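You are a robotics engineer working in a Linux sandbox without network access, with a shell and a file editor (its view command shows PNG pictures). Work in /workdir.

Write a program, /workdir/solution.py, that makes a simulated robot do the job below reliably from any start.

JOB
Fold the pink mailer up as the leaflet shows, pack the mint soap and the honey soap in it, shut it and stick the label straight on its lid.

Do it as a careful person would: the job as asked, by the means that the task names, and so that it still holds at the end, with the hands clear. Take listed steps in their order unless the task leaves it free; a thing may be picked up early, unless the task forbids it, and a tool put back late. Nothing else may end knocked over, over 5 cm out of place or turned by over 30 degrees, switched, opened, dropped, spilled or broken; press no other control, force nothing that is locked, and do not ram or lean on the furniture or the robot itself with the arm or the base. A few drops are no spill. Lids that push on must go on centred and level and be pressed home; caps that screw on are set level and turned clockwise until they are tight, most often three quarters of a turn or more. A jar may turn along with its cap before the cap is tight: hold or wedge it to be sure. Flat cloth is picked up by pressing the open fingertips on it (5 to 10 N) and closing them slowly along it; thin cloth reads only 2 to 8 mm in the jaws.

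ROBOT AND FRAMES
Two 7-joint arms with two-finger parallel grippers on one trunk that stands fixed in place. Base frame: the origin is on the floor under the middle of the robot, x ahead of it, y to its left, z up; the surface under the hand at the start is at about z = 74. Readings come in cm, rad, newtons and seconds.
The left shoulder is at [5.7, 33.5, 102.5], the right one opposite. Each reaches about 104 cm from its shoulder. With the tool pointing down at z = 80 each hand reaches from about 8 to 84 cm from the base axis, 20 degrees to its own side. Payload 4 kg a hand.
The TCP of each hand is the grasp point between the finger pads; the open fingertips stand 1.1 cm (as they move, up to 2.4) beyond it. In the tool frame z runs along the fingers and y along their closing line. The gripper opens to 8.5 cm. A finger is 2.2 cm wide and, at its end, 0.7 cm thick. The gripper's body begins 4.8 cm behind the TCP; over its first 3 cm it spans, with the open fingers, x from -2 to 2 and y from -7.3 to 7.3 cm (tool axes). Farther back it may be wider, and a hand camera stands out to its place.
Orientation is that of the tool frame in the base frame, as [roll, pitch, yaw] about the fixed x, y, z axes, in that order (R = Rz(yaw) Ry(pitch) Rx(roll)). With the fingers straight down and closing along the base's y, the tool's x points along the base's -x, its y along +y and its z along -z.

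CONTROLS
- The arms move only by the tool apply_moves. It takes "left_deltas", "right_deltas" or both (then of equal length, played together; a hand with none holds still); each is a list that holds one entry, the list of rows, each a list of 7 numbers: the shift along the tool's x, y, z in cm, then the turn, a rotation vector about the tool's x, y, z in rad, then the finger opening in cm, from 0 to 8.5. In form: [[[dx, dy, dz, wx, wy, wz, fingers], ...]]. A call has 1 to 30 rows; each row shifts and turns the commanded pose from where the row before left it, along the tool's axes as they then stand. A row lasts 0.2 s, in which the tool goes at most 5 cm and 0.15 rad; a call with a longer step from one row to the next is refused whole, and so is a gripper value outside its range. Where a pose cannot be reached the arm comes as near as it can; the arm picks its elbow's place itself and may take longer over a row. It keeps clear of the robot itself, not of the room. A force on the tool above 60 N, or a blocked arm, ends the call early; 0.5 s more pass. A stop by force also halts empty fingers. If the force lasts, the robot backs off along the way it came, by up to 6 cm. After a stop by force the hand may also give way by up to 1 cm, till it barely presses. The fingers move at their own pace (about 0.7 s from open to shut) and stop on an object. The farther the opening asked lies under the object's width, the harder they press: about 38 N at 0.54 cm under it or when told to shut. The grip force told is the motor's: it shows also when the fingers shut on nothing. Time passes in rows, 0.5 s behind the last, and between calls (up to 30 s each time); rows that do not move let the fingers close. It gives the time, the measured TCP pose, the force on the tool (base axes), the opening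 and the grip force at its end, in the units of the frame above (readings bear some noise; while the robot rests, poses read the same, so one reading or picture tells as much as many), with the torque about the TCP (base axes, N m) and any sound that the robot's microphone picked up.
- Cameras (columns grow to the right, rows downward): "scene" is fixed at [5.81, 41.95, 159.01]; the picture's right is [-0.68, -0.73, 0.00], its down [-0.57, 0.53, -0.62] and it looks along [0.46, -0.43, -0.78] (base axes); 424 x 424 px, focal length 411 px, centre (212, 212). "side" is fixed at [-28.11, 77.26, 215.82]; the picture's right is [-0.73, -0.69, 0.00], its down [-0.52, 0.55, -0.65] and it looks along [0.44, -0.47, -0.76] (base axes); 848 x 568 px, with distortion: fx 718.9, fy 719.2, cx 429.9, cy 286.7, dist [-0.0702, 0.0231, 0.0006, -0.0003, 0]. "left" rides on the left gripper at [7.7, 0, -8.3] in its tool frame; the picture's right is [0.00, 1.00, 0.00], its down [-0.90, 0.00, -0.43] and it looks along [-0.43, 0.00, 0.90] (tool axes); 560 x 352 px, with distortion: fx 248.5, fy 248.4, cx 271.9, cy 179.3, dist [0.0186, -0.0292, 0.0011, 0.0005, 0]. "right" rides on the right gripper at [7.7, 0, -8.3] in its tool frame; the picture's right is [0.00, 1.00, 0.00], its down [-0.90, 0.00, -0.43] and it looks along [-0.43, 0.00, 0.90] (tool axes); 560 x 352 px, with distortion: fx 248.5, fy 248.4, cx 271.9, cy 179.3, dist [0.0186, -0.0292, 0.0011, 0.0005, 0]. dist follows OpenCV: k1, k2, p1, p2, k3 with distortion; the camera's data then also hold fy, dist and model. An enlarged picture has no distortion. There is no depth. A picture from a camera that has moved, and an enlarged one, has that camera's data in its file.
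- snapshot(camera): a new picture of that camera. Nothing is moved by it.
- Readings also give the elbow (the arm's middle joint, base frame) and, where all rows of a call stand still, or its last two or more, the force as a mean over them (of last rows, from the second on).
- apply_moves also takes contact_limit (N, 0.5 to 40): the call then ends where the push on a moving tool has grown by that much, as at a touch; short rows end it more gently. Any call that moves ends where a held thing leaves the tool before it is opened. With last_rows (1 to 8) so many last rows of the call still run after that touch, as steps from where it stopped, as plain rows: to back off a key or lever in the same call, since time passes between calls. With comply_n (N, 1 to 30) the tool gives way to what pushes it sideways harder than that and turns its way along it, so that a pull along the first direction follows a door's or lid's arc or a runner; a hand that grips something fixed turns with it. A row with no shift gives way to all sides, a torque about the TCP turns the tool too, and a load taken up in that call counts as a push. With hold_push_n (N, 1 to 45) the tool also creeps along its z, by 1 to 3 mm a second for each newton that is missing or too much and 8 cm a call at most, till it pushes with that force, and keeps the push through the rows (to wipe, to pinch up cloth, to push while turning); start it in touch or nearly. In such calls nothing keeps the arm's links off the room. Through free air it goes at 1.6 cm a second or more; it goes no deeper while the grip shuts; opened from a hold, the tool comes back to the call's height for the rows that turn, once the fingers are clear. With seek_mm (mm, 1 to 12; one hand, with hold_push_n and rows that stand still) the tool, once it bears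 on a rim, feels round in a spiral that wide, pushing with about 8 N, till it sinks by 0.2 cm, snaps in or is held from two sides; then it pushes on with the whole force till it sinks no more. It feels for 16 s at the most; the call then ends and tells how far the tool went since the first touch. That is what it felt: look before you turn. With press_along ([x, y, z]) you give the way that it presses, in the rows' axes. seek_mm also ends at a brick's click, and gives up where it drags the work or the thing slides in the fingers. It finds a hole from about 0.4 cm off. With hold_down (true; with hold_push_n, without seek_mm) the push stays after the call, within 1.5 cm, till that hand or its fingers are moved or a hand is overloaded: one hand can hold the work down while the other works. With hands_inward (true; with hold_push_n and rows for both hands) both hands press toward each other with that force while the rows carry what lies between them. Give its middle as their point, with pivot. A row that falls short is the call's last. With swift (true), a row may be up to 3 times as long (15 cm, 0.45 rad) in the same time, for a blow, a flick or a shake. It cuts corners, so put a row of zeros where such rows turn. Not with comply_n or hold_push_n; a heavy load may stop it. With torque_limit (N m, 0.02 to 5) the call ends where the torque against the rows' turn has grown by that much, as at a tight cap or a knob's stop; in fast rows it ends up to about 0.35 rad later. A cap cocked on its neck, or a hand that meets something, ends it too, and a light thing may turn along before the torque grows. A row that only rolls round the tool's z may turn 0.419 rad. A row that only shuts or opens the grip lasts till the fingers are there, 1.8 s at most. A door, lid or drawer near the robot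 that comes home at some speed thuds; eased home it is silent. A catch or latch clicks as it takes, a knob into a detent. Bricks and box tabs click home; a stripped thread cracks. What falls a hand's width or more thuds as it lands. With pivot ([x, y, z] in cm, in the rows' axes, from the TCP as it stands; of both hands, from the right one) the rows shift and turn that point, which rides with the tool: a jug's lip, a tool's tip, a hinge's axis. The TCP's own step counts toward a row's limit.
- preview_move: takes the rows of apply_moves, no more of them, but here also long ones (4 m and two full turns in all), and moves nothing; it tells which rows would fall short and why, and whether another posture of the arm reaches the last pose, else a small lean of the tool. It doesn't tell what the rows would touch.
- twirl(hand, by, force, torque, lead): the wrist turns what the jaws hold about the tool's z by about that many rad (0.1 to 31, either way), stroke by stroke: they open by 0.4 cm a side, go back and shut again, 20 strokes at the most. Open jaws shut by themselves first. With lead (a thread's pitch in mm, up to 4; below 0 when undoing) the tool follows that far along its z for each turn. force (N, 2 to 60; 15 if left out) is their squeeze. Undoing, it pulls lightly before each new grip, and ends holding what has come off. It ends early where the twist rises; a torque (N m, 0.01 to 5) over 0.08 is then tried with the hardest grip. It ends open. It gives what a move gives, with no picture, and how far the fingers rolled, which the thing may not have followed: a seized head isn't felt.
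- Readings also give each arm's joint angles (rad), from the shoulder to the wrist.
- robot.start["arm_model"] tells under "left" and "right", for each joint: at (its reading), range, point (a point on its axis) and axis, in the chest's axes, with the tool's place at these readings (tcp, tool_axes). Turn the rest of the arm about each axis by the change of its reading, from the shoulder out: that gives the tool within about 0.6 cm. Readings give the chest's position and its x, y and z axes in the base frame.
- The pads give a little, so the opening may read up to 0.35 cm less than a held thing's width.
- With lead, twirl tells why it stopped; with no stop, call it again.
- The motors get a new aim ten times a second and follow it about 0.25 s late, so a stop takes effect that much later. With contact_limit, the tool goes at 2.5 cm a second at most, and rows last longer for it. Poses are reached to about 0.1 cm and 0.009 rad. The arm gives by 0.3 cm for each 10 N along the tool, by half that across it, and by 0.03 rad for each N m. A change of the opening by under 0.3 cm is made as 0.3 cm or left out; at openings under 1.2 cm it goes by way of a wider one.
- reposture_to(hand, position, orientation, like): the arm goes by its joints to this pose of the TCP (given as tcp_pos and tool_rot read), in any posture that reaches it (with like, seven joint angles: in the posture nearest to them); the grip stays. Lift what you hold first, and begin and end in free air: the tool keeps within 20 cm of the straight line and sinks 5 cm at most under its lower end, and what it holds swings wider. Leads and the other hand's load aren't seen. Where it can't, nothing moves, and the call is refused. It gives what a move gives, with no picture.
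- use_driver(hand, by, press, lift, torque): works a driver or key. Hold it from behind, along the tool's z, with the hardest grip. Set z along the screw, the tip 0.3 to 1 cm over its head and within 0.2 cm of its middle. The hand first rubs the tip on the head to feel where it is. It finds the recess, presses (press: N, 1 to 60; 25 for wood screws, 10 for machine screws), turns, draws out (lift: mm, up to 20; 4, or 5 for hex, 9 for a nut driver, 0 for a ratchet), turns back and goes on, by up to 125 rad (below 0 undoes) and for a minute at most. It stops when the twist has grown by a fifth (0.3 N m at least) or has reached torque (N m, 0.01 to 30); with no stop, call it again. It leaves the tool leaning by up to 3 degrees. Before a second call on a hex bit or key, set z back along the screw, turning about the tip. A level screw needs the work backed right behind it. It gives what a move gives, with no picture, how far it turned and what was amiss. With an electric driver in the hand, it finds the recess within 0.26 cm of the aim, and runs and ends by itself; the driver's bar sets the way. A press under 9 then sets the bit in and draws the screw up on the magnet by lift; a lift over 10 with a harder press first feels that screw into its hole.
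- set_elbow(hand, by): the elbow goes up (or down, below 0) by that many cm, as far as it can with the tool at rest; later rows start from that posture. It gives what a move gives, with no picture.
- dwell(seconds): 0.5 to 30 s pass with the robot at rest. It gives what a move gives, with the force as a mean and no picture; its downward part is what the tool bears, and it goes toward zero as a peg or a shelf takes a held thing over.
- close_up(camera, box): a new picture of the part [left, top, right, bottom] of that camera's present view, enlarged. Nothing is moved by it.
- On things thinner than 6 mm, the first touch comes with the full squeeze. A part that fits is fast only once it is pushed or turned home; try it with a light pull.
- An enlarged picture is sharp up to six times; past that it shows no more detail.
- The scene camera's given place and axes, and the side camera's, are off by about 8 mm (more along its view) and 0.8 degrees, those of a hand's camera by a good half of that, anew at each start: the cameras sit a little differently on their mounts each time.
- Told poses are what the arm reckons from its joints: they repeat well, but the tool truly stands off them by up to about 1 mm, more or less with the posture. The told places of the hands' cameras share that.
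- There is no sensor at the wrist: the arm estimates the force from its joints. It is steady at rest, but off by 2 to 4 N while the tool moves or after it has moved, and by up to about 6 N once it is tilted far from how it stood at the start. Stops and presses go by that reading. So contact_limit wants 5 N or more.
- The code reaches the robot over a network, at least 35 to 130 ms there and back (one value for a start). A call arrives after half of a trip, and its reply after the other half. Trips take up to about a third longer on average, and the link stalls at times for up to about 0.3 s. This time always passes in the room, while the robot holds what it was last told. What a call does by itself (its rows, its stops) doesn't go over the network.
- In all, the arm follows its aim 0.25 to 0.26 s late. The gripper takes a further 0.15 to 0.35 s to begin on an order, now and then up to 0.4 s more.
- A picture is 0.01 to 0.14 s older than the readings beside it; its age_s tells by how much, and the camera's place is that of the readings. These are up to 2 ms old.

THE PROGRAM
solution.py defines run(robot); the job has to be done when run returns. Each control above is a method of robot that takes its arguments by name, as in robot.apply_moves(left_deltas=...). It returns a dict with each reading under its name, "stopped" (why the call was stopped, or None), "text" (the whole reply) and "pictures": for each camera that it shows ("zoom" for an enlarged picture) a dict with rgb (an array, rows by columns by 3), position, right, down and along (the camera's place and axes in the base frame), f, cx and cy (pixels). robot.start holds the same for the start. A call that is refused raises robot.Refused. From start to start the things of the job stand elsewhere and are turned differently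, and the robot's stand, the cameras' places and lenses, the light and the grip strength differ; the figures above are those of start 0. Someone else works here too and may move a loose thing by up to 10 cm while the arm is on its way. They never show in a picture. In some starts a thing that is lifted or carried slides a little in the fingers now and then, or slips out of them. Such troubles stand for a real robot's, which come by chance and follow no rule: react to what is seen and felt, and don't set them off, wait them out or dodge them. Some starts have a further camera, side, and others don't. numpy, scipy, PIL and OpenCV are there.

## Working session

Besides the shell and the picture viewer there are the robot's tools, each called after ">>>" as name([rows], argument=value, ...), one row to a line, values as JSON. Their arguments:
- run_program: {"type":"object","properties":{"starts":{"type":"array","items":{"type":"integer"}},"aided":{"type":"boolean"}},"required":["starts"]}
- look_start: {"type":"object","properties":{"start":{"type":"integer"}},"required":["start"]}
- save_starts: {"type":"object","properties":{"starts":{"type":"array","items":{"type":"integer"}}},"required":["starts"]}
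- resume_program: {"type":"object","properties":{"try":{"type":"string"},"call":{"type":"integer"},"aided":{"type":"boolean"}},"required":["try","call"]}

Start 0 reads:
time: 0.0
left_tcp_pos: [52.11, 27.91, 99.97]
left_tool_rot: [-3.141, 0.0, -3.142]
left_wrist_force: [0.0, 0.0, 0.0]
left_moment: [0.0, 0.0, 0.0]
left_grip_width: 8.51
left_gripper_force: 0.0
left_joint angles: [-0.571, 0.742, -1.292, 1.468, 0.712, 1.463, 2.419]
left_elbow: [28.98, 49.0, 133.88]
right_tcp_pos: [50.01, -21.23, 97.82]
right_tool_rot: [-3.141, 0.0, 3.141]
right_wrist_force: [0.0, 0.0, 0.0]
right_moment: [0.0, 0.0, 0.0]
right_grip_width: 8.51
right_gripper_force: 0.0
right_joint angles: [-0.286, 0.553, -0.869, 1.546, 0.438, 1.246, 2.491]
right_elbow: [26.59, -39.91, 138.51]
chest position: [-0.0, 0.01, 102.5]
chest axes: [[1.0, 0.0, 0.0], [0.0, 1.0, 0.0], [0.0, 0.0, 1.0]]
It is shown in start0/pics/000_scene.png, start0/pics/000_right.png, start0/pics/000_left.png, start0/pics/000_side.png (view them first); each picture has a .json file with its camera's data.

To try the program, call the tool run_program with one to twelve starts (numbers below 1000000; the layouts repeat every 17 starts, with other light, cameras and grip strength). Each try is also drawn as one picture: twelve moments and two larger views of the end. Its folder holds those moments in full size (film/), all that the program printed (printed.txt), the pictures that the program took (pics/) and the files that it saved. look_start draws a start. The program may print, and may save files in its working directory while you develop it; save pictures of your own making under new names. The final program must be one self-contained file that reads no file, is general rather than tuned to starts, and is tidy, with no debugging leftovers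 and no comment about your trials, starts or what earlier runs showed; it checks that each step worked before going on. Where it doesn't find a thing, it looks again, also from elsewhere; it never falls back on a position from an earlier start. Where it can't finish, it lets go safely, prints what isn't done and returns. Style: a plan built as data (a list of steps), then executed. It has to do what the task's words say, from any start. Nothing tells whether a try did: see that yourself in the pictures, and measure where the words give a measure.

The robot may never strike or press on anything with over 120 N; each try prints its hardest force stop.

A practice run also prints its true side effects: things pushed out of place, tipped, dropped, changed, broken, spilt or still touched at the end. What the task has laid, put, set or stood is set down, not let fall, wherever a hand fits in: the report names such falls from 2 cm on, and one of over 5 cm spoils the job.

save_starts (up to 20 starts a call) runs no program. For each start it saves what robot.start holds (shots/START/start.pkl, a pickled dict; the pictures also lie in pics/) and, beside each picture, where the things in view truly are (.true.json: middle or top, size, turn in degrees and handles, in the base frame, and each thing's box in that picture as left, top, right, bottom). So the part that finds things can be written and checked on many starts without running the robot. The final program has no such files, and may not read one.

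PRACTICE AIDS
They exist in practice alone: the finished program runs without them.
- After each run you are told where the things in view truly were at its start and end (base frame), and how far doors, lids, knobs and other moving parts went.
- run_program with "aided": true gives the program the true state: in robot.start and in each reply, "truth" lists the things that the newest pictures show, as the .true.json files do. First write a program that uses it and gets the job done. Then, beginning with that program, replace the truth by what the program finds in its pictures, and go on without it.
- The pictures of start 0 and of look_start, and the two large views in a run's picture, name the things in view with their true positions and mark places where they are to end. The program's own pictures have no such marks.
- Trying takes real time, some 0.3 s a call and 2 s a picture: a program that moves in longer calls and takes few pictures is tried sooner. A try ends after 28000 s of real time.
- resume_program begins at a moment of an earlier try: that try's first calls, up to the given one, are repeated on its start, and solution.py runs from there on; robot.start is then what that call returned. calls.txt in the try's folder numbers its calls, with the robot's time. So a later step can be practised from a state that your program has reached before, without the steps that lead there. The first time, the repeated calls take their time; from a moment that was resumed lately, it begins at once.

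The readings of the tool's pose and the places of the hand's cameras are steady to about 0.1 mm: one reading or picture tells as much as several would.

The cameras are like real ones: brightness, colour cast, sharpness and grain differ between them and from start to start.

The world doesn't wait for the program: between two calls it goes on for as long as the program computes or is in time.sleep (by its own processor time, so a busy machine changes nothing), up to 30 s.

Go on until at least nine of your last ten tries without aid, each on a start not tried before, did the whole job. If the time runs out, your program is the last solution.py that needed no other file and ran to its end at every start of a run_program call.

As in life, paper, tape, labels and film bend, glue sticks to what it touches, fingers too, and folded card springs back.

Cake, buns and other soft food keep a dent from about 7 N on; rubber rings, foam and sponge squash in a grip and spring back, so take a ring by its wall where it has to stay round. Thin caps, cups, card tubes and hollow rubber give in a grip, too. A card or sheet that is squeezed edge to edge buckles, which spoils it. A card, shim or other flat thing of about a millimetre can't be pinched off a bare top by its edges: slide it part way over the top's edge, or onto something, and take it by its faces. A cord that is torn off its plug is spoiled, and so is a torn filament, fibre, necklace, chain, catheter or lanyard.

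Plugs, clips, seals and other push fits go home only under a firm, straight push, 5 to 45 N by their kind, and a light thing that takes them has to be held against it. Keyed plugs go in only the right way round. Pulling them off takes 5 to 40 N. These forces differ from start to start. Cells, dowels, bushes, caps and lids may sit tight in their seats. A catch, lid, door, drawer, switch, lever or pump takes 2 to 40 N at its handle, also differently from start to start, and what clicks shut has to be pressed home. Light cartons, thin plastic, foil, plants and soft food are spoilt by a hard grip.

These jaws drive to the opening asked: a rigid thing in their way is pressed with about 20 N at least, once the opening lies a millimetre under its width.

```bash
cd /workdir; ls -laR . | head -60; cat start0/pics/*.json; nproc; free -g; python3 -c "import cv2, scipy, numpy; print(cv2.__version__, scipy.__version__, numpy.__version__)"
```

```text
.:
total 16
drwxr-xr-x  4 agent agent 4096 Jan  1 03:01 .
drwxr-xr-x 22 root  root  4096 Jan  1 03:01 ..
drwxr-xr-x  2 agent agent 4096 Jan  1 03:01 pics
drwxr-xr-x  3 agent agent 4096 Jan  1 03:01 start0

./pics:
total 8
drwxr-xr-x 2 agent agent 4096 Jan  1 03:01 .
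drwxr-xr-x 4 agent agent 4096 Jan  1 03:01 ..

./start0:
total 12
drwxr-xr-x 3 agent agent 4096 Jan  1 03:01 .
drwxr-xr-x 4 agent agent 4096 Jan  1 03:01 ..
drwxr-xr-x 2 agent agent 4096 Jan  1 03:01 pics

./start0/pics:
total 1464
drwxr-xr-x 2 agent agent   4096 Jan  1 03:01 .
drwxr-xr-x 3 agent agent   4096 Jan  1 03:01 ..
-rw-r--r-- 1 agent agent    266 Jan  1  1970 000_left.json
-rw-r--r-- 1 agent agent 254108 Jan  1  1970 000_left.png
-rw-r--r-- 1 agent agent    273 Jan  1  1970 000_right.json
-rw-r--r-- 1 agent agent 262485 Jan  1  1970 000_right.png
-rw-r--r-- 1 agent agent    195 Jan  1  1970 000_scene.json
-rw-r--r-- 1 agent agent 291572 Jan  1  1970 000_scene.png
-rw-r--r-- 1 agent agent    276 Jan  1  1970 000_side.json
-rw-r--r-- 1 agent agent 653545 Jan  1  1970 000_side.png
{"position": [44.39, 27.83, 108.35], "right": [-0.001, 1.0, 0.0022], "down": [0.903, -0.0, 0.4296], "along": [0.4296, 0.0024, -0.903], "f": 248.5, "cx": 271.9, "cy": 179.3, "fy": 248.4, "dist": [0.0186, -0.0292, 0.0011, 0.0005, 0], "model": "radial", "age_s": 0.042}{"position": [42.31, -21.21, 106.14], "right": [-0.0005, 1.0, 0.0016], "down": [0.9029, -0.0002, 0.4299], "along": [0.4299, 0.0016, -0.9029], "f": 248.5, "cx": 271.9, "cy": 179.3, "fy": 248.4, "dist": [0.0186, -0.0292, 0.0011, 0.0005, 0], "model": "radial", "age_s": 0.025}{"position": [5.81, 41.95, 159.01], "right": [-0.6817, -0.7317, 0.0], "down": [-0.5717, 0.5327, -0.624], "along": [0.4565, -0.4254, -0.7814], "f": 411.1, "cx": 212.0, "cy": 212.0, "age_s": 0.033}{"position": [-28.11, 77.26, 215.82], "right": [-0.728, -0.6855, 0.0], "down": [-0.5222, 0.5546, -0.6479], "along": [0.4441, -0.4717, -0.7617], "f": 718.9, "cx": 429.9, "cy": 286.7, "fy": 719.2, "dist": [-0.0702, 0.0231, 0.0006, -0.0003, 0], "model": "radial", "age_s":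 0.044}2
               total        used        free      shared  buff/cache   available
Mem:               3           0           3           0           0           3
Swap:              0           0           0
4.12.0 1.16.1 2.3.5
```

View /workdir/start0/pics/000_scene.png

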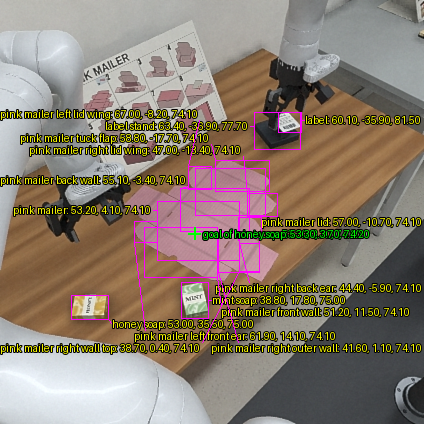

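View /workdir/start0/pics/000_right.png

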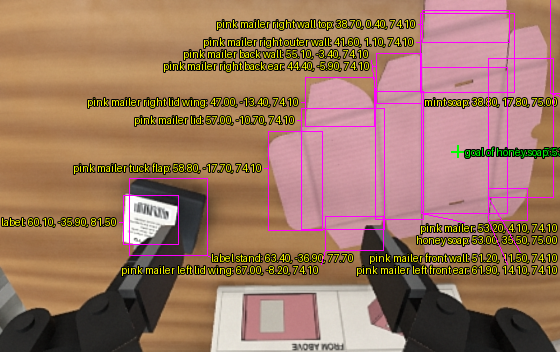

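View /workdir/start0/pics/000_left.png

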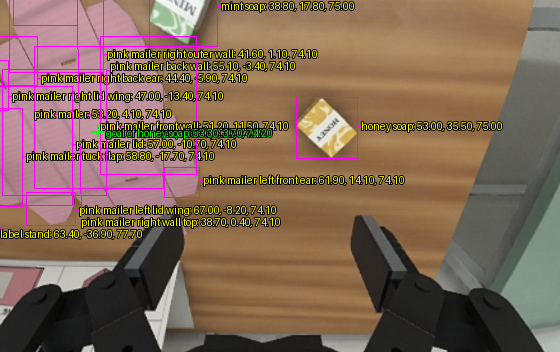

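View /workdir/start0/pics/000_side.png

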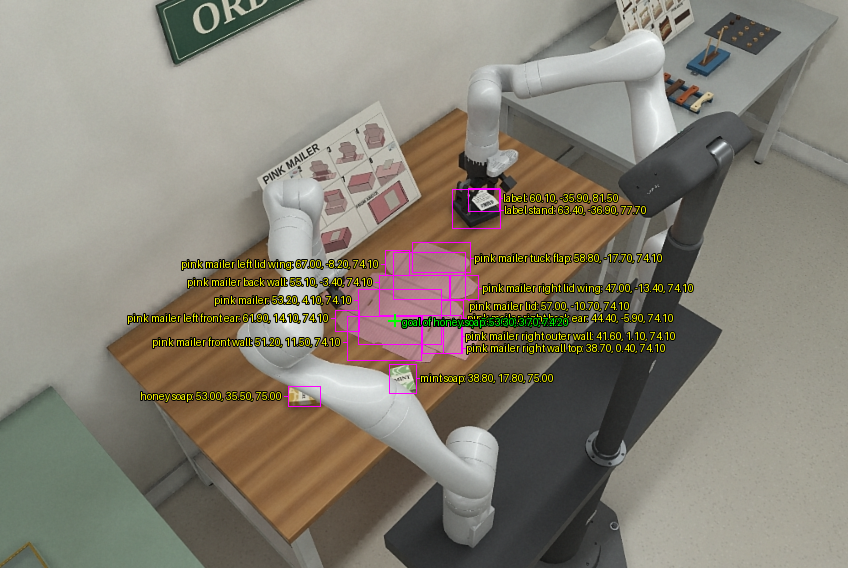

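>>> save_starts(starts=[0,1,2,3,4,5,6,7,8,9,10,11,12,13,14,15,16])

```text
shots/0: start.pkl, pics/000_scene.true.json, pics/000_right.true.json, pics/000_left.true.json, pics/000_side.true.json
shots/1: start.pkl, pics/000_scene.true.json, pics/000_right.true.json, pics/000_left.true.json, pics/000_side.true.json
shots/2: start.pkl, pics/000_scene.true.json, pics/000_right.true.json, pics/000_left.true.json, pics/000_side.true.json
shots/3: start.pkl, pics/000_scene.true.json, pics/000_right.true.json, pics/000_left.true.json, pics/000_side.true.json
shots/4: start.pkl, pics/000_scene.true.json, pics/000_right.true.json, pics/000_left.true.json, pics/000_side.true.json
shots/5: start.pkl, pics/000_scene.true.json, pics/000_right.true.json, pics/000_left.true.json, pics/000_side.true.json
shots/6: start.pkl, pics/000_scene.true.json, pics/000_right.true.json, pics/000_left.true.json, pics/000_side.true.json
shots/7: start.pkl, pics/000_scene.true.json, pics/000_right.true.json, pics/000_left.true.json, pics/000_side.true.json
shots/8: start.pkl, pics/000_scene.true.json, pics/000_right.true.json, pics/000_left.true.json, pics/000_side.true.json
shots/9: start.pkl, pics/000_scene.true.json, pics/000_right.true.json, pics/000_left.true.json, pics/000_side.true.json
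shots/10: start.pkl, pics/000_scene.true.json, pics/000_right.true.json, pics/000_left.true.json, pics/000_side.true.json
shots/11: start.pkl, pics/000_scene.true.json, pics/000_right.true.json, pics/000_left.true.json, pics/000_side.true.json
shots/12: start.pkl, pics/000_scene.true.json, pics/000_right.true.json, pics/000_left.true.json, pics/000_side.true.json
shots/13: start.pkl, pics/000_scene.true.json, pics/000_right.true.json, pics/000_left.true.json, pics/000_side.true.json
shots/14: start.pkl, pics/000_scene.true.json, pics/000_right.true.json, pics/000_left.true.json, pics/000_side.true.json
shots/15: start.pkl, pics/000_scene.true.json, pics/000_right.true.json, pics/000_left.true.json, pics/000_side.true.json
shots/16: start.pkl, pics/000_scene.true.json, pics/000_right.true.json, pics/000_left.true.json, pics/000_side.true.json
```

```bash
cd /workdir; ls shots shots/0 shots/0/pics; cat shots/0/pics/000_scene.true.json
```

```text
shots:
0
1
10
11
12
13
14
15
16
2
3
4
5
6
7
8
9

shots/0:
pics
start.pkl

shots/0/pics:
000_left.json
000_left.png
000_left.true.json
000_right.json
000_right.png
000_right.true.json
000_scene.json
000_scene.png
000_scene.true.json
000_side.json
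000_side.png
000_side.true.json
{"time_s": 0.0, "things": [{"name": "pink mailer", "centre": [53.2, 4.1, 74.1], "size": [18.1, 9.8, 0.2], "yaw": -165.0, "tilt": 0, "foot_top_z": [74.0, 74.2], "box": [157, 201, 239, 260]}, {"name": "mint soap", "centre": [38.8, 17.8, 75.0], "size": [7.0, 4.8, 2.0], "yaw": 150.0, "tilt": 0, "foot_top_z": [74.0, 76.0], "box": [181, 282, 208, 318]}, {"name": "pink mailer inside", "top": [53.3, 3.7, 74.2], "size": [14.2, 7.2], "yaw": -165.0}, {"name": "honey soap", "centre": [53.0, 35.5, 75.0], "size": [7.0, 4.8, 2.0], "yaw": -131.0, "tilt": 0, "foot_top_z": [74.0, 76.0], "box": [71, 295, 108, 319]}, {"name": "label", "centre": [60.1, -35.9, 81.5], "size": [5.8, 7.0, 0.0], "yaw": -107.0, "tilt": 0, "foot_top_z": [81.5, 81.6], "box": [278, 112, 301, 132]}, {"name": "pink mailer right lid wing", "centre": [47.0, -13.4, 74.1], "handles": [[45.4, -14.8, 74.1]], "moves": "turns", "axis": [-0.25, 0.97, 0.0], "pivot": [49.0, -12.7, 74.1], "now": 0.0, "shut_open": [90.0, 0.0], "box": [247, 193, 277, 216]}, {"name": "pink mailer tuck flap", "centre": [58.8, -17.7, 74.1], "handles": [[59.3, -19.4, 74.1]], "moves": "turns", "axis": [-0.97, -0.25, 0.0], "pivot": [58.2, -15.3, 74.1], "now": -0.0, "shut_open": [90.0, 0.0], "box": [215, 160, 269, 191]}, {"name": "pink mailer lid", "centre": [57.0, -10.7, 74.1], "moves": "turns", "axis": [-0.97, -0.25, 0.0], "pivot": [55.8, -6.1, 74.1], "now": -0.0, "shut_open": [90.0, 0.0], "box": [195, 168, 265, 215]}, {"name": "pink mailer right back ear", "centre": [44.4, -5.9, 74.1], "handles": [[42.8, -6.0, 74.1]], "moves": "turns", "axis": [-0.25, 0.97, 0.0], "pivot": [46.5, -5.6, 74.1], "now": 0.0, "shut_open": [90.0, 0.0], "box": [238, 217, 261, 238]}, {"name": "label stand", "centre": [63.4, -36.9, 77.7], "size": [10.0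, 10.0, 7.5], "yaw": -107.0, "tilt": 0, "foot_top_z": [74.0, 81.5], "box": [254, 112, 300, 149]}, {"name": "pink mailer back wall", "centre": [55.1, -3.4, 74.1], "moves": "turns", "axis": [-0.97, -0.25, 0.0], "pivot": [54.4, -0.6, 74.1], "now": -0.0, "shut_open": [90.0, 0.0], "box": [180, 188, 249, 231]}, {"name": "pink mailer front wall", "centre": [51.2, 11.5, 74.1], "moves": "turns", "axis": [0.97, 0.25, 0.0], "pivot": [51.9, 8.8, 74.1], "now": 0.0, "shut_open": [90.0, 0.0], "box": [144, 227, 217, 277]}, {"name": "pink mailer left front ear", "centre": [61.9, 14.1, 74.1], "handles": [[63.5, 14.2, 74.1]], "moves": "turns", "axis": [0.25, -0.97, 0.0], "pivot": [59.8, 13.8, 74.1], "now": -0.0, "shut_open": [90.0, 0.0], "box": [134, 221, 157, 242]}, {"name": "pink mailer left lid wing", "centre": [67.0, -8.2, 74.1], "handles": [[69.1, -8.7, 74.1]], "moves": "turns", "axis": [0.25, -0.97, 0.0], "pivot": [65.0, -8.5, 74.1], "now": 0.0, "shut_open": [90.0, 0.0], "box": [188, 166, 211, 189]}, {"name": "pink mailer right outer wall", "centre": [41.6, 1.1, 74.1], "moves": "turns", "axis": [-0.25, 0.97, 0.0], "pivot": [44.4, 1.8, 74.1], "now": -0.0, "shut_open": [90.0, 0.0], "box": [218, 232, 259, 272]}, {"name": "pink mailer right wall top", "centre": [38.7, 0.4, 74.1], "moves": "turns", "axis": [-0.25, 0.97, 0.0], "pivot": [39.0, 0.4, 74.1], "now": -0.0, "shut_open": [90.0, 0.0], "box": [239, 243, 259, 271]}]}
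```

```bash
cd /workdir; python3 -c "
import json,glob,pickle
for s in range(17):
    d={}
    for f in glob.glob(f'shots/{s}/pics/*.true.json'):
        for t in json.load(open(f))['things']:
            d[t['name']]=t
    st=pickle.load(open(f'shots/{s}/start.pkl','rb'))
    print('---',s, list(st['pictures']), st['left_tcp_pos'], st['right_tcp_pos'], st['chest position'])
    for n,t in sorted(d.items()):
        if s==0: print(n,{k:v for k,v in t.items() if k not in('name','box')})
        elif 'moves' not in t: print('  ',n,t.get('centre',t.get('top')),t.get('size'),t.get('yaw'))
    if s==0:
        print({k:v for k,v in st.items() if k!='pictures'})
"
python3 -c "
import cv2,numpy as np
ims=[cv2.imread(f'shots/{s}/pics/000_scene.png') for s in range(17)]
print([i.shape for i in ims])
ims=[cv2.resize(i,(424,424)) for i in ims]
ims+= [ims[0]*0]*3
cv2.imwrite('pics/all_scene.png',np.vstack([np.hstack(ims[i*5:i*5+5]) for i in range(4)]))
"
```

```text
--- 0 ['scene', 'right', 'left', 'side'] [52.11, 27.91, 99.97] [50.01, -21.23, 97.82] [-0.0, 0.01, 102.5]
honey soap {'centre': [53.0, 35.5, 75.0], 'size': [7.0, 4.8, 2.0], 'yaw': -131.0, 'tilt': 0, 'foot_top_z': [74.0, 76.0]}
label {'centre': [60.1, -35.9, 81.5], 'size': [5.8, 7.0, 0.0], 'yaw': -107.0, 'tilt': 0, 'foot_top_z': [81.5, 81.6]}
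label stand {'centre': [63.4, -36.9, 77.7], 'size': [10.0, 10.0, 7.5], 'yaw': -107.0, 'tilt': 0, 'foot_top_z': [74.0, 81.5]}
mint soap {'centre': [38.8, 17.8, 75.0], 'size': [7.0, 4.8, 2.0], 'yaw': 150.0, 'tilt': 0, 'foot_top_z': [74.0, 76.0]}
pink mailer {'centre': [53.2, 4.1, 74.1], 'size': [18.1, 9.8, 0.2], 'yaw': -165.0, 'tilt': 0, 'foot_top_z': [74.0, 74.2]}
pink mailer back wall {'centre': [55.1, -3.4, 74.1], 'moves': 'turns', 'axis': [-0.97, -0.25, 0.0], 'pivot': [54.4, -0.6, 74.1], 'now': -0.0, 'shut_open': [90.0, 0.0]}
pink mailer front wall {'centre': [51.2, 11.5, 74.1], 'moves': 'turns', 'axis': [0.97, 0.25, 0.0], 'pivot': [51.9, 8.8, 74.1], 'now': 0.0, 'shut_open': [90.0, 0.0]}
pink mailer inside {'top': [53.3, 3.7, 74.2], 'size': [14.2, 7.2], 'yaw': -165.0}
pink mailer left front ear {'centre': [61.9, 14.1, 74.1], 'handles': [[63.5, 14.2, 74.1]], 'moves': 'turns', 'axis': [0.25, -0.97, 0.0], 'pivot': [59.8, 13.8, 74.1], 'now': -0.0, 'shut_open': [90.0, 0.0]}
pink mailer left lid wing {'centre': [67.0, -8.2, 74.1], 'handles': [[69.1, -8.7, 74.1]], 'moves': 'turns', 'axis': [0.25, -0.97, 0.0], 'pivot': [65.0, -8.5, 74.1], 'now': 0.0, 'shut_open': [90.0, 0.0]}
pink mailer lid {'centre': [57.0, -10.7, 74.1], 'moves': 'turns', 'axis': [-0.97, -0.25, 0.0], 'pivot': [55.8, -6.1, 74.1], 'now': -0.0, 'shut_open': [90.0, 0.0]}
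pink mailer right back ear {'centre': [44.4, -5.9, 74.1], 'handles': [[42.8, -6.0, 74.1]], 'moves': 'turns', 'axis': [-0.25, 0.97, 0.0], 'pivot': [46.5, -5.6, 74.1], 'now': 0.0, 'shut_open': [90.0, 0.0]}
pink mailer right lid wing {'centre': [47.0, -13.4, 74.1], 'handles': [[45.4, -14.8, 74.1]], 'moves': 'turns', 'axis': [-0.25, 0.97, 0.0], 'pivot': [49.0, -12.7, 74.1], 'now': 0.0, 'shut_open': [90.0, 0.0]}
pink mailer right outer wall {'centre': [41.6, 1.1, 74.1], 'moves': 'turns', 'axis': [-0.25, 0.97, 0.0], 'pivot': [44.4, 1.8, 74.1], 'now': -0.0, 'shut_open': [90.0, 0.0]}
pink mailer right wall top {'centre': [38.7, 0.4, 74.1], 'moves': 'turns', 'axis': [-0.25, 0.97, 0.0], 'pivot': [39.0, 0.4, 74.1], 'now': -0.0, 'shut_open': [90.0, 0.0]}
pink mailer tuck flap {'centre': [58.8, -17.7, 74.1], 'handles': [[59.3, -19.4, 74.1]], 'moves': 'turns', 'axis': [-0.97, -0.25, 0.0], 'pivot': [58.2, -15.3, 74.1], 'now': -0.0, 'shut_open': [90.0, 0.0]}
{'stopped': None, 'text': 'time: 0.0\nleft_tcp_pos: [52.11, 27.91, 99.97]\nleft_tool_rot: [-3.141, 0.0, -3.142]\nleft_wrist_force: [0.0, 0.0, 0.0]\nleft_moment: [0.0, 0.0, 0.0]\nleft_grip_width: 8.51\nleft_gripper_force: 0.0\nleft_joint angles: [-0.571, 0.742, -1.292, 1.468, 0.712, 1.463, 2.419]\nleft_elbow: [28.98, 49.0, 133.88]\nright_tcp_pos: [50.01, -21.23, 97.82]\nright_tool_rot: [-3.141, 0.0, 3.141]\nright_wrist_force: [0.0, 0.0, 0.0]\nright_moment: [0.0, 0.0, 0.0]\nright_grip_width: 8.51\nright_gripper_force: 0.0\nright_joint angles: [-0.286, 0.553, -0.869, 1.546, 0.438, 1.246, 2.491]\nright_elbow: [26.59, -39.91, 138.51]\nchest position: [-0.0, 0.01, 102.5]\nchest axes: [[1.0, 0.0, 0.0], [0.0, 1.0, 0.0], [0.0, 0.0, 1.0]]', 'time': 0.0, 'left_tcp_pos': [52.11, 27.91, 99.97], 'left_tool_rot': [-3.141, 0.0, -3.142], 'left_wrist_force':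 [0.0, 0.0, 0.0], 'left_moment': [0.0, 0.0, 0.0], 'left_grip_width': 8.51, 'left_gripper_force': 0.0, 'left_joint angles': [-0.571, 0.742, -1.292, 1.468, 0.712, 1.463, 2.419], 'left_elbow': [28.98, 49.0, 133.88], 'right_tcp_pos': [50.01, -21.23, 97.82], 'right_tool_rot': [-3.141, 0.0, 3.141], 'right_wrist_force': [0.0, 0.0, 0.0], 'right_moment': [0.0, 0.0, 0.0], 'right_grip_width': 8.51, 'right_gripper_force': 0.0, 'right_joint angles': [-0.286, 0.553, -0.869, 1.546, 0.438, 1.246, 2.491], 'right_elbow': [26.59, -39.91, 138.51], 'chest position': [-0.0, 0.01, 102.5], 'chest axes': [[1.0, 0.0, 0.0], [0.0, 1.0, 0.0], [0.0, 0.0, 1.0]], 'arm_model': {'left': {'at': [-0.57107, 0.74211, -1.29224, 1.46695, 0.71244, 1.46293, 2.4185], 'range': [[-3.05433, 3.05433], [-2.19911, 2.19911], [-3.05433, 3.05433], [0.03491, 2.53073], [-3.05433, 3.05433], [-2.04204, 2.04204], [-3.05433, 3.05433]], 'point': [[6.0, 33.0, -12.84], [5.71, 33.45, 0.0], [17.33, 41.67, 15.51], [29.0, 48.97, 31.43], [44.25, 34.87, 29.58], [52.14, 27.89, 28.43], [52.12, 27.88, 11.69]], 'axis': [[0.0, 0.0, -1.0], [-0.5406, 0.8413, 0.0], [0.5686, 0.3653, 0.7371], [0.4476, 0.6144, -0.6498], [0.7454, -0.6577, -0.1084], [0.6616, 0.7499, 0.0001], [-0.0006, 0.0006, -1.0]], 'slides': [False, False, False, False, False, False, False], 'tcp': [52.11, 27.89, -2.52], 'tool_axes': [[-1.0, -0.0002, 0.0006], [-0.0002, 1.0, 0.0006], [-0.0006, 0.0006, -1.0]]}, 'right': {'at': [-0.28588, 0.55362, -0.86952, 1.54671, 0.43738, 1.24634, 2.49076], 'range': [[-3.05433, 3.05433], [-2.19911, 2.19911], [-3.05433, 3.05433], [0.03491, 2.53073], [-3.05433, 3.05433], [-2.04204, 2.04204], [-3.05433, 3.05433]], 'point': [[6.0, -33.0, -12.84], [5.85, -33.52, 0.0], [16.28, -37.25, 17.9], [26.61, -39.85, 36.05], [42.04, -27.37, 29.66], [50.02, -21.27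, 26.29], [50.01, -21.25, 9.54]], 'axis': [[0.0, 0.0, 1.0], [0.282, 0.9594, 0.0], [-0.5044, 0.1483, -0.8506], [-0.4416, 0.8023, 0.4017], [-0.7539, -0.5745, 0.3187], [-0.6061, 0.7954, 0.0001], [0.0, -0.0002, 1.0]], 'slides': [False, False, False, False, False, False, False], 'tcp': [50.01, -21.25, -4.66], 'tool_axes': [[-1.0, -0.0002, 0.0], [-0.0002, 1.0, 0.0002], [0.0, 0.0002, -1.0]]}}}
--- 1 ['scene', 'right', 'left', 'side'] [51.95, 35.18, 98.44] [53.33, -10.63, 100.91] [-0.0, 0.0, 102.49]
   honey soap [47.2, 33.5, 75.0] [7.0, 4.8, 2.0] 43.0
   label [59.0, -26.0, 81.5] [5.8, 7.0, 0.0] -76.0
   label stand [62.3, -25.1, 77.7] [10.0, 10.0, 7.5] -76.0
   mint soap [58.9, 30.0, 75.0] [7.0, 4.8, 2.0] 132.0
   pink mailer [44.2, 3.5, 74.1] [18.1, 9.8, 0.2] -73.0
   pink mailer inside [44.6, 3.6, 74.2] [14.2, 7.2] -73.0
--- 2 ['scene', 'right', 'left', 'side'] [55.28, 41.01, 102.13] [45.61, -5.9, 101.97] [0.01, -0.0, 102.48]
   honey soap [50.1, 22.9, 75.2] [7.0, 4.8, 2.0] 15.0
   label [40.1, -30.9, 81.5] [5.8, 7.0, 0.0] -98.0
   label stand [43.6, -31.3, 77.7] [10.0, 10.0, 7.5] -98.0
   mailer leaflet [72.1, 5.0, 87.3] [42.0, 19.3, 26.5] -87.0
   mint soap [35.2, 35.6, 75.0] [7.0, 4.8, 2.0] -26.0
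   pink mailer [32.6, 4.7, 74.1] [18.1, 9.8, 0.2] -57.0
   pink mailer inside [32.9, 4.9, 74.2] [14.2, 7.2] -57.0
--- 3 ['scene', 'right', 'left', 'side'] [50.41, 51.13, 98.35] [37.62, 0.14, 101.87] [0.02, -0.01, 102.48]
   honey soap [41.8, 44.0, 75.0] [7.0, 4.8, 2.0] -176.0
   label [30.9, -18.1, 81.5] [5.8, 7.0, 0.0] -124.0
   label stand [33.8, -20.1, 77.7] [10.0, 10.0, 7.5] -124.0
   mint soap [30.8, 36.6, 75.0] [7.0, 4.8, 2.0] 166.0
   pink mailer [35.6, 8.3, 74.1] [18.1, 9.8, 0.2] -41.0
   pink mailer inside [35.8, 8.6, 74.2] [14.2, 7.2] -41.0
--- 4 ['scene', 'right', 'left', 'side'] [42.99, 49.93, 107.23] [37.47, -1.87, 103.72] [0.0, -0.01, 102.47]
   honey soap [66.7, 44.3, 75.0] [7.0, 4.8, 2.0] -5.0
   label [42.0, -29.4, 81.5] [5.8, 7.0, 0.0] -68.0
   mint soap [39.8, 38.9, 75.0] [7.0, 4.8, 2.0] -98.0
   pink mailer [53.1, 21.2, 74.1] [18.1, 9.8, 0.2] 106.0
   pink mailer inside [52.7, 21.1, 74.2] [14.2, 7.2] 106.0
--- 5 ['scene', 'right', 'left', 'side'] [48.43, 24.77, 100.86] [53.13, -11.41, 97.71] [-0.01, -0.0, 102.47]
   honey soap [51.7, 29.9, 75.0] [7.0, 4.8, 2.0] 7.0
   label [53.1, -28.4, 81.5] [5.8, 7.0, 0.0] -60.0
   label stand [56.1, -26.6, 77.7] [10.0, 10.0, 7.5] -60.0
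   mint soap [61.2, 30.6, 75.0] [7.0, 4.8, 2.0] -138.0
   pink mailer [55.7, 4.8, 74.1] [18.1, 9.8, 0.2] -91.0
   pink mailer inside [56.1, 4.8, 74.2] [14.2, 7.2] -91.0
--- 6 ['scene', 'right', 'left', 'side'] [47.37, 26.62, 107.78] [52.58, -13.69, 101.92] [-0.0, -0.01, 102.49]
   honey soap [32.3, 27.3, 75.0] [7.0, 4.8, 2.0] -114.0
   label [57.8, -23.7, 81.5] [5.8, 7.0, 0.0] -65.0
   label stand [60.9, -22.2, 77.7] [10.0, 10.0, 7.5] -65.0
   mint soap [46.0, 29.6, 75.0] [7.0, 4.8, 2.0] 86.0
   pink mailer [41.4, -3.6, 74.1] [18.1, 9.8, 0.2] -86.0
   pink mailer inside [41.8, -3.6, 74.2] [14.2, 7.2] -86.0
--- 7 ['scene', 'right', 'left', 'side'] [51.12, 18.63, 99.96] [44.13, -31.67, 106.31] [-0.01, 0.0, 102.47]
   honey soap [62.0, 18.3, 75.0] [7.0, 4.8, 2.0] 121.0
   label [43.6, -42.1, 81.5] [5.8, 7.0, 0.0] -116.0
   label stand [46.7, -43.7, 77.7] [10.0, 10.0, 7.5] -116.0
   mint soap [35.8, 31.9, 75.0] [7.0, 4.8, 2.0] -43.0
   pink mailer [38.7, -14.4, 74.1] [18.1, 9.8, 0.2] -127.0
   pink mailer inside [39.0, -14.7, 74.2] [14.2, 7.2] -127.0
--- 8 ['scene', 'right', 'left', 'side'] [47.42, 26.53, 107.39] [53.75, -7.94, 98.04] [-0.0, -0.0, 102.46]
   honey soap [47.1, 41.4, 75.0] [7.0, 4.8, 2.0] -120.0
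   label [51.1, -24.7, 81.5] [5.8, 7.0, 0.0] -98.0
   label stand [54.6, -25.2, 77.7] [10.0, 10.0, 7.5] -98.0
   mint soap [58.4, 30.7, 75.0] [7.0, 4.8, 2.0] -158.0
   pink mailer [40.3, 3.2, 74.1] [18.1, 9.8, 0.2] -92.0
   pink mailer inside [40.7, 3.2, 74.2] [14.2, 7.2] -92.0
--- 9 ['scene', 'right', 'left', 'side'] [51.28, 17.89, 97.87] [51.63, -17.09, 98.4] [0.0, -0.0, 102.49]
   honey soap [37.5, 18.0, 75.0] [7.0, 4.8, 2.0] 16.0
   label [40.9, -40.8, 81.5] [5.8, 7.0, 0.0] -72.0
   mint soap [48.1, 23.7, 75.0] [7.0, 4.8, 2.0] -151.0
   pink mailer [43.5, -0.4, 74.1] [18.1, 9.8, 0.2] -150.0
   pink mailer inside [43.7, -0.7, 74.2] [14.2, 7.2] -150.0
--- 10 ['scene', 'right', 'left', 'side'] [53.29, 10.66, 100.22] [56.54, -43.39, 98.34] [0.0, 0.0, 102.5]
   honey soap [67.8, 13.5, 75.0] [7.0, 4.8, 2.0] -68.0
   label [51.1, -43.4, 81.5] [5.8, 7.0, 0.0] -118.0
   label stand [54.2, -45.1, 77.7] [10.0, 10.0, 7.5] -118.0
   mint soap [41.3, 14.2, 75.0] [7.0, 4.8, 2.0] -117.0
   pink mailer [45.1, -16.0, 74.1] [18.1, 9.8, 0.2] -133.0
   pink mailer inside [45.4, -16.3, 74.2] [14.2, 7.2] -133.0
--- 11 ['scene', 'right', 'left', 'side'] [46.81, 27.68, 106.41] [52.59, -13.5, 100.55] [0.01, -0.01, 102.48]
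   honey soap [34.1, 30.2, 75.0] [7.0, 4.8, 2.0] -157.0
   label [29.7, -28.9, 81.5] [5.8, 7.0, 0.0] -70.0
   label stand [33.0, -27.7, 77.7] [10.0, 10.0, 7.5] -70.0
   mailer leaflet [71.0, 5.6, 87.3] [42.0, 19.3, 26.5] -88.0
   mint soap [46.4, 37.5, 75.0] [7.0, 4.8, 2.0] 132.0
   pink mailer [39.3, 5.2, 74.1] [18.1, 9.8, 0.2] -171.0
   pink mailer inside [39.3, 4.8, 74.2] [14.2, 7.2] -171.0
--- 12 ['scene', 'right', 'left', 'side'] [48.04, 25.34, 105.74] [43.24, -15.63, 105.11] [0.01, -0.0, 102.47]
   honey soap [63.9, 22.3, 75.0] [7.0, 4.8, 2.0] -167.0
   label [58.9, -34.9, 81.5] [5.8, 7.0, 0.0] -92.0
   mint soap [51.0, 21.1, 75.0] [7.0, 4.8, 2.0] -113.0
   pink mailer [50.7, 1.3, 74.1] [18.1, 9.8, 0.2] 178.0
   pink mailer inside [50.7, 0.9, 74.2] [14.2, 7.2] 178.0
--- 13 ['scene', 'right', 'left', 'side'] [53.21, 34.96, 98.32] [53.33, -10.39, 98.01] [0.0, -0.0, 102.49]
   honey soap [59.7, 40.5, 75.0] [7.0, 4.8, 2.0] 107.0
   label [41.8, -31.9, 81.5] [5.8, 7.0, 0.0] -79.0
   label stand [45.2, -31.2, 77.7] [10.0, 10.0, 7.5] -79.0
   mint soap [37.2, 32.9, 75.0] [7.0, 4.8, 2.0] -110.0
   pink mailer [45.2, 0.6, 74.1] [18.1, 9.8, 0.2] -23.0
   pink mailer inside [45.4, 1.0, 74.2] [14.2, 7.2] -23.0
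--- 14 ['scene', 'right', 'left', 'side'] [51.83, 16.2, 103.04] [48.94, -23.69, 100.92] [-0.0, -0.0, 102.48]
   honey soap [31.1, 14.2, 75.0] [7.0, 4.8, 2.0] 26.0
   label [39.2, -32.6, 81.5] [5.8, 7.0, 0.0] -122.0
   label stand [42.2, -34.5, 77.7] [10.0, 10.0, 7.5] -122.0
   mint soap [42.0, 32.8, 75.0] [7.0, 4.8, 2.0] -119.0
   pink mailer [49.8, -8.3, 74.1] [18.1, 9.8, 0.2] 76.0
   pink mailer inside [49.4, -8.2, 74.2] [14.2, 7.2] 76.0
--- 15 ['scene', 'right', 'left', 'side'] [46.62, 28.02, 101.94] [52.81, -12.79, 102.74] [0.01, -0.01, 102.46]
   honey soap [32.5, 27.8, 75.0] [7.0, 4.8, 2.0] 88.0
   label [36.2, -31.2, 81.5] [5.8, 7.0, 0.0] -100.0
   mint soap [42.3, 26.6, 75.0] [7.0, 4.8, 2.0] 62.0
   pink mailer [51.6, 0.8, 74.1] [18.1, 9.8, 0.2] 80.0
   pink mailer inside [51.3, 0.9, 74.2] [14.2, 7.2] 80.0
--- 16 ['scene', 'right', 'left', 'side'] [51.82, 16.41, 98.79] [50.13, -20.93, 105.39] [0.01, 0.01, 102.49]
   honey soap [54.8, 16.3, 75.0] [7.0, 4.8, 2.0] 30.0
   label [43.1, -35.7, 81.5] [5.8, 7.0, 0.0] -75.0
   label stand [46.5, -34.8, 77.7] [10.0, 10.0, 7.5] -75.0
   mailer leaflet [73.3, 0.4, 87.3] [42.0, 19.3, 26.5] -96.0
   mint soap [42.4, 30.4, 75.0] [7.0, 4.8, 2.0] 71.0
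   pink mailer [33.2, -3.3, 74.1] [18.1, 9.8, 0.2] -92.0
   pink mailer inside [33.6, -3.3, 74.2] [14.2, 7.2] -92.0
[(424, 424, 3), (424, 424, 3), (424, 424, 3), (424, 424, 3), (424, 424, 3), (424, 424, 3), (424, 424, 3), (424, 424, 3), (424, 424, 3), (424, 424, 3), (424, 424, 3), (424, 424, 3), (424, 424, 3), (424, 424, 3), (424, 424, 3), (424, 424, 3), (424, 424, 3)]
```

View /workdir/pics/all_scene.png

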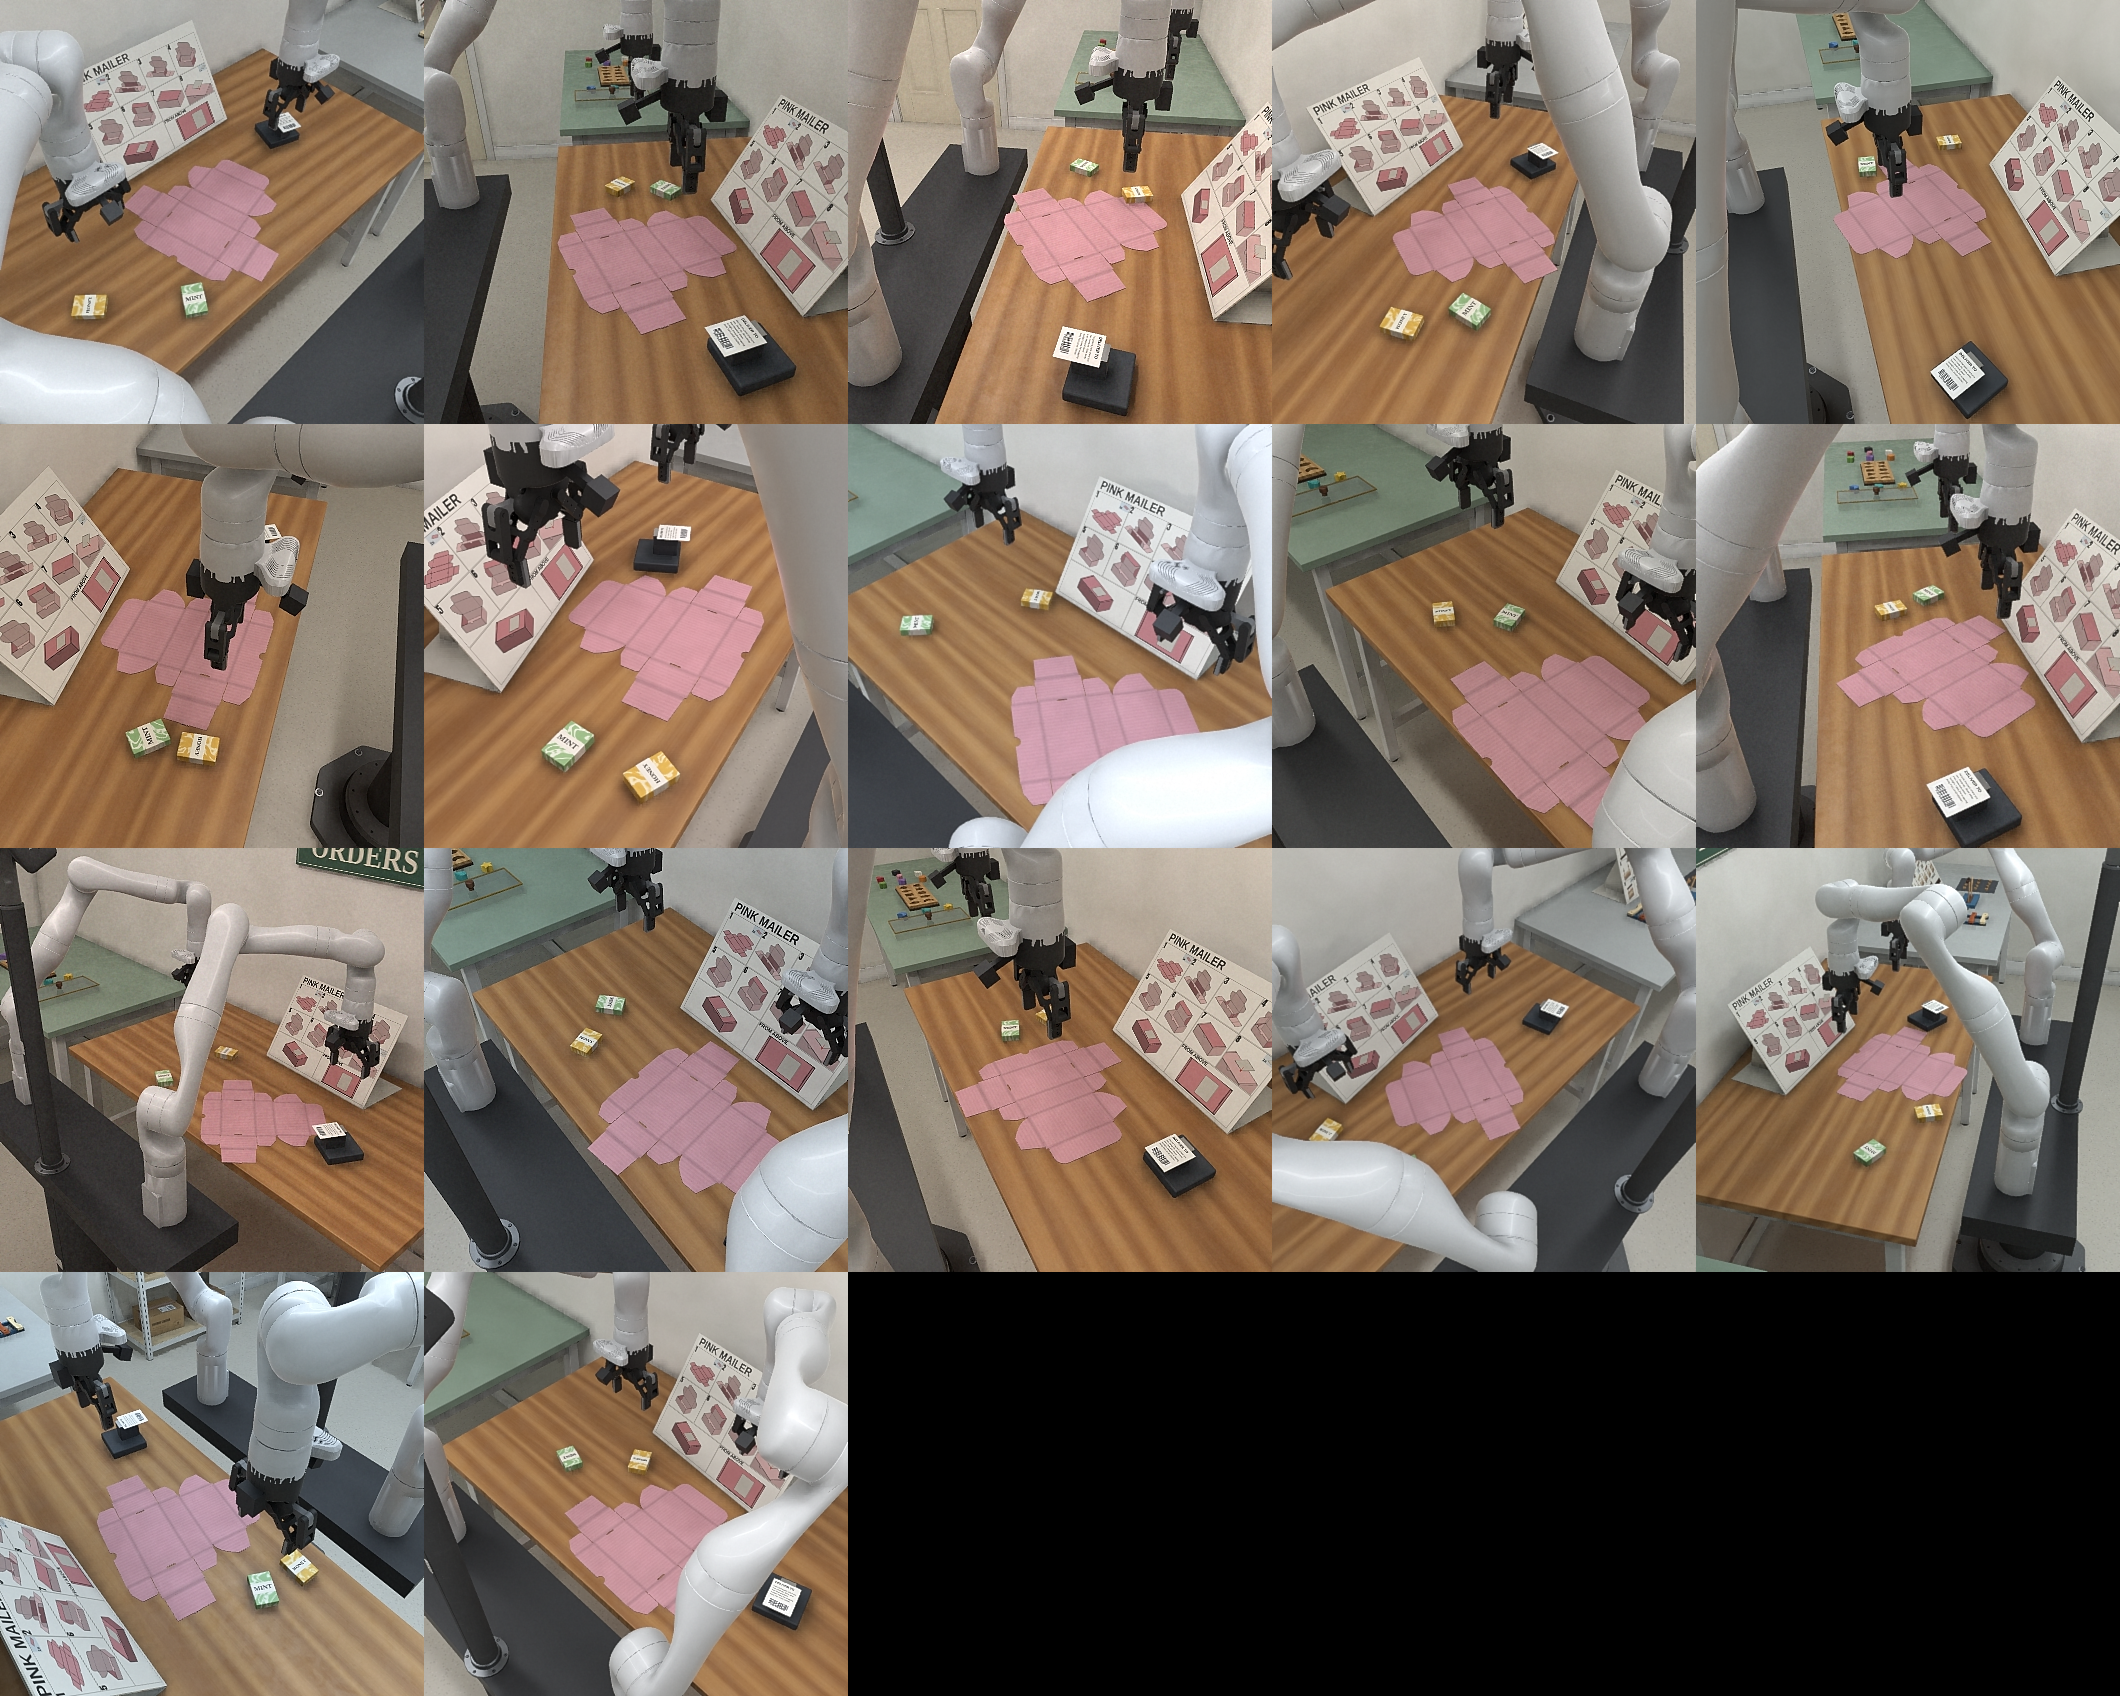

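```bash
mkdir -p /workdir/dev; cd /workdir; cat > dev/base.py <<'EOF'
import math
import numpy as np
import cv2
from scipy.spatial.transform import Rotation as Rot

def unit(v):
    v = np.asarray(v, float)
    return v / np.linalg.norm(v)

def frame(z, x):
    z = unit(z)
    x = unit(np.asarray(x, float) - z * np.dot(x, z))
    return np.column_stack([x, np.cross(z, x), z])

class Bot:
    def __init__(s, robot):
        s.r = robot
        s.last = robot.start
        s.cmd = {}
        s.grip = {}
        for h in ('left', 'right'):
            s.cmd[h] = s.pose(h)
            s.grip[h] = min(8.5, s.last[h + '_grip_width'])
    def pose(s, h):
        return np.array(s.last[h + '_tcp_pos'], float), Rot.from_euler('xyz', s.last[h + '_tool_rot']).as_matrix()
    def rows(s, h, way, step=4.0, turn=0.14):
        p, R = s.pose(h)
        out = []
        for q, Q, g in way:
            w = Rot.from_matrix(R.T @ Q).as_rotvec()
            n = max(1, int(math.ceil(max(np.linalg.norm(q - p) / step, np.linalg.norm(w) / turn))))
            d = (np.asarray(q) - p) / n
            for i in range(n):
                out.append([float(x) for x in list(R.T @ d) + list(w / n) + [g]])
                R = R @ Rot.from_rotvec(w / n).as_matrix()
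            p = np.asarray(q, float)
        return out
    def go(s, h, p, R, g=None, step=4.0, **kw):
        g = s.grip[h] if g is None else g
        s.grip[h] = g
        rows = s.rows(h, [(np.asarray(p, float), R, g)], step)
        for i in range(0, len(rows), 30):
            s.last = s.r.apply_moves(**{h + '_deltas': [rows[i:i + 30]]}, **kw)
            if s.last['stopped']:
                break
        return s.last
EOF
cat dev/base.py > solution.py; cat >> solution.py <<'EOF'

def run(robot):
    import os, sys, time
    print(os.getcwd(), os.listdir('.'), os.path.exists('/workdir/dev/base.py'), sys.version)
    b = Bot(robot)
    print(robot.start.get('truth'))
    t=time.time()
    r = b.go('right', [45, -25, 110], frame([0,0,-1],[-1,0,0]))
    print(time.time()-t, r.keys(), r['text'], r['pictures'].keys())
    r = b.go('left', [58, 3, 100], frame([1,0,-0.25],[0,0,1]))
    print(r['text'])
    r = robot.snapshot(camera='left')
    print(r.keys(), r['text'])
    for box in ([0,0,280,176],[140,0,420,176],[280,0,560,176],[140,88,420,264]):
        r = robot.close_up(camera='left', box=box)
        print({k:v for k,v in r['pictures']['zoom'].items() if k!='rgb'}, r['pictures']['zoom']['rgb'].shape)
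    r = robot.snapshot(camera='side')
EOF
```

```text
(no output)
```

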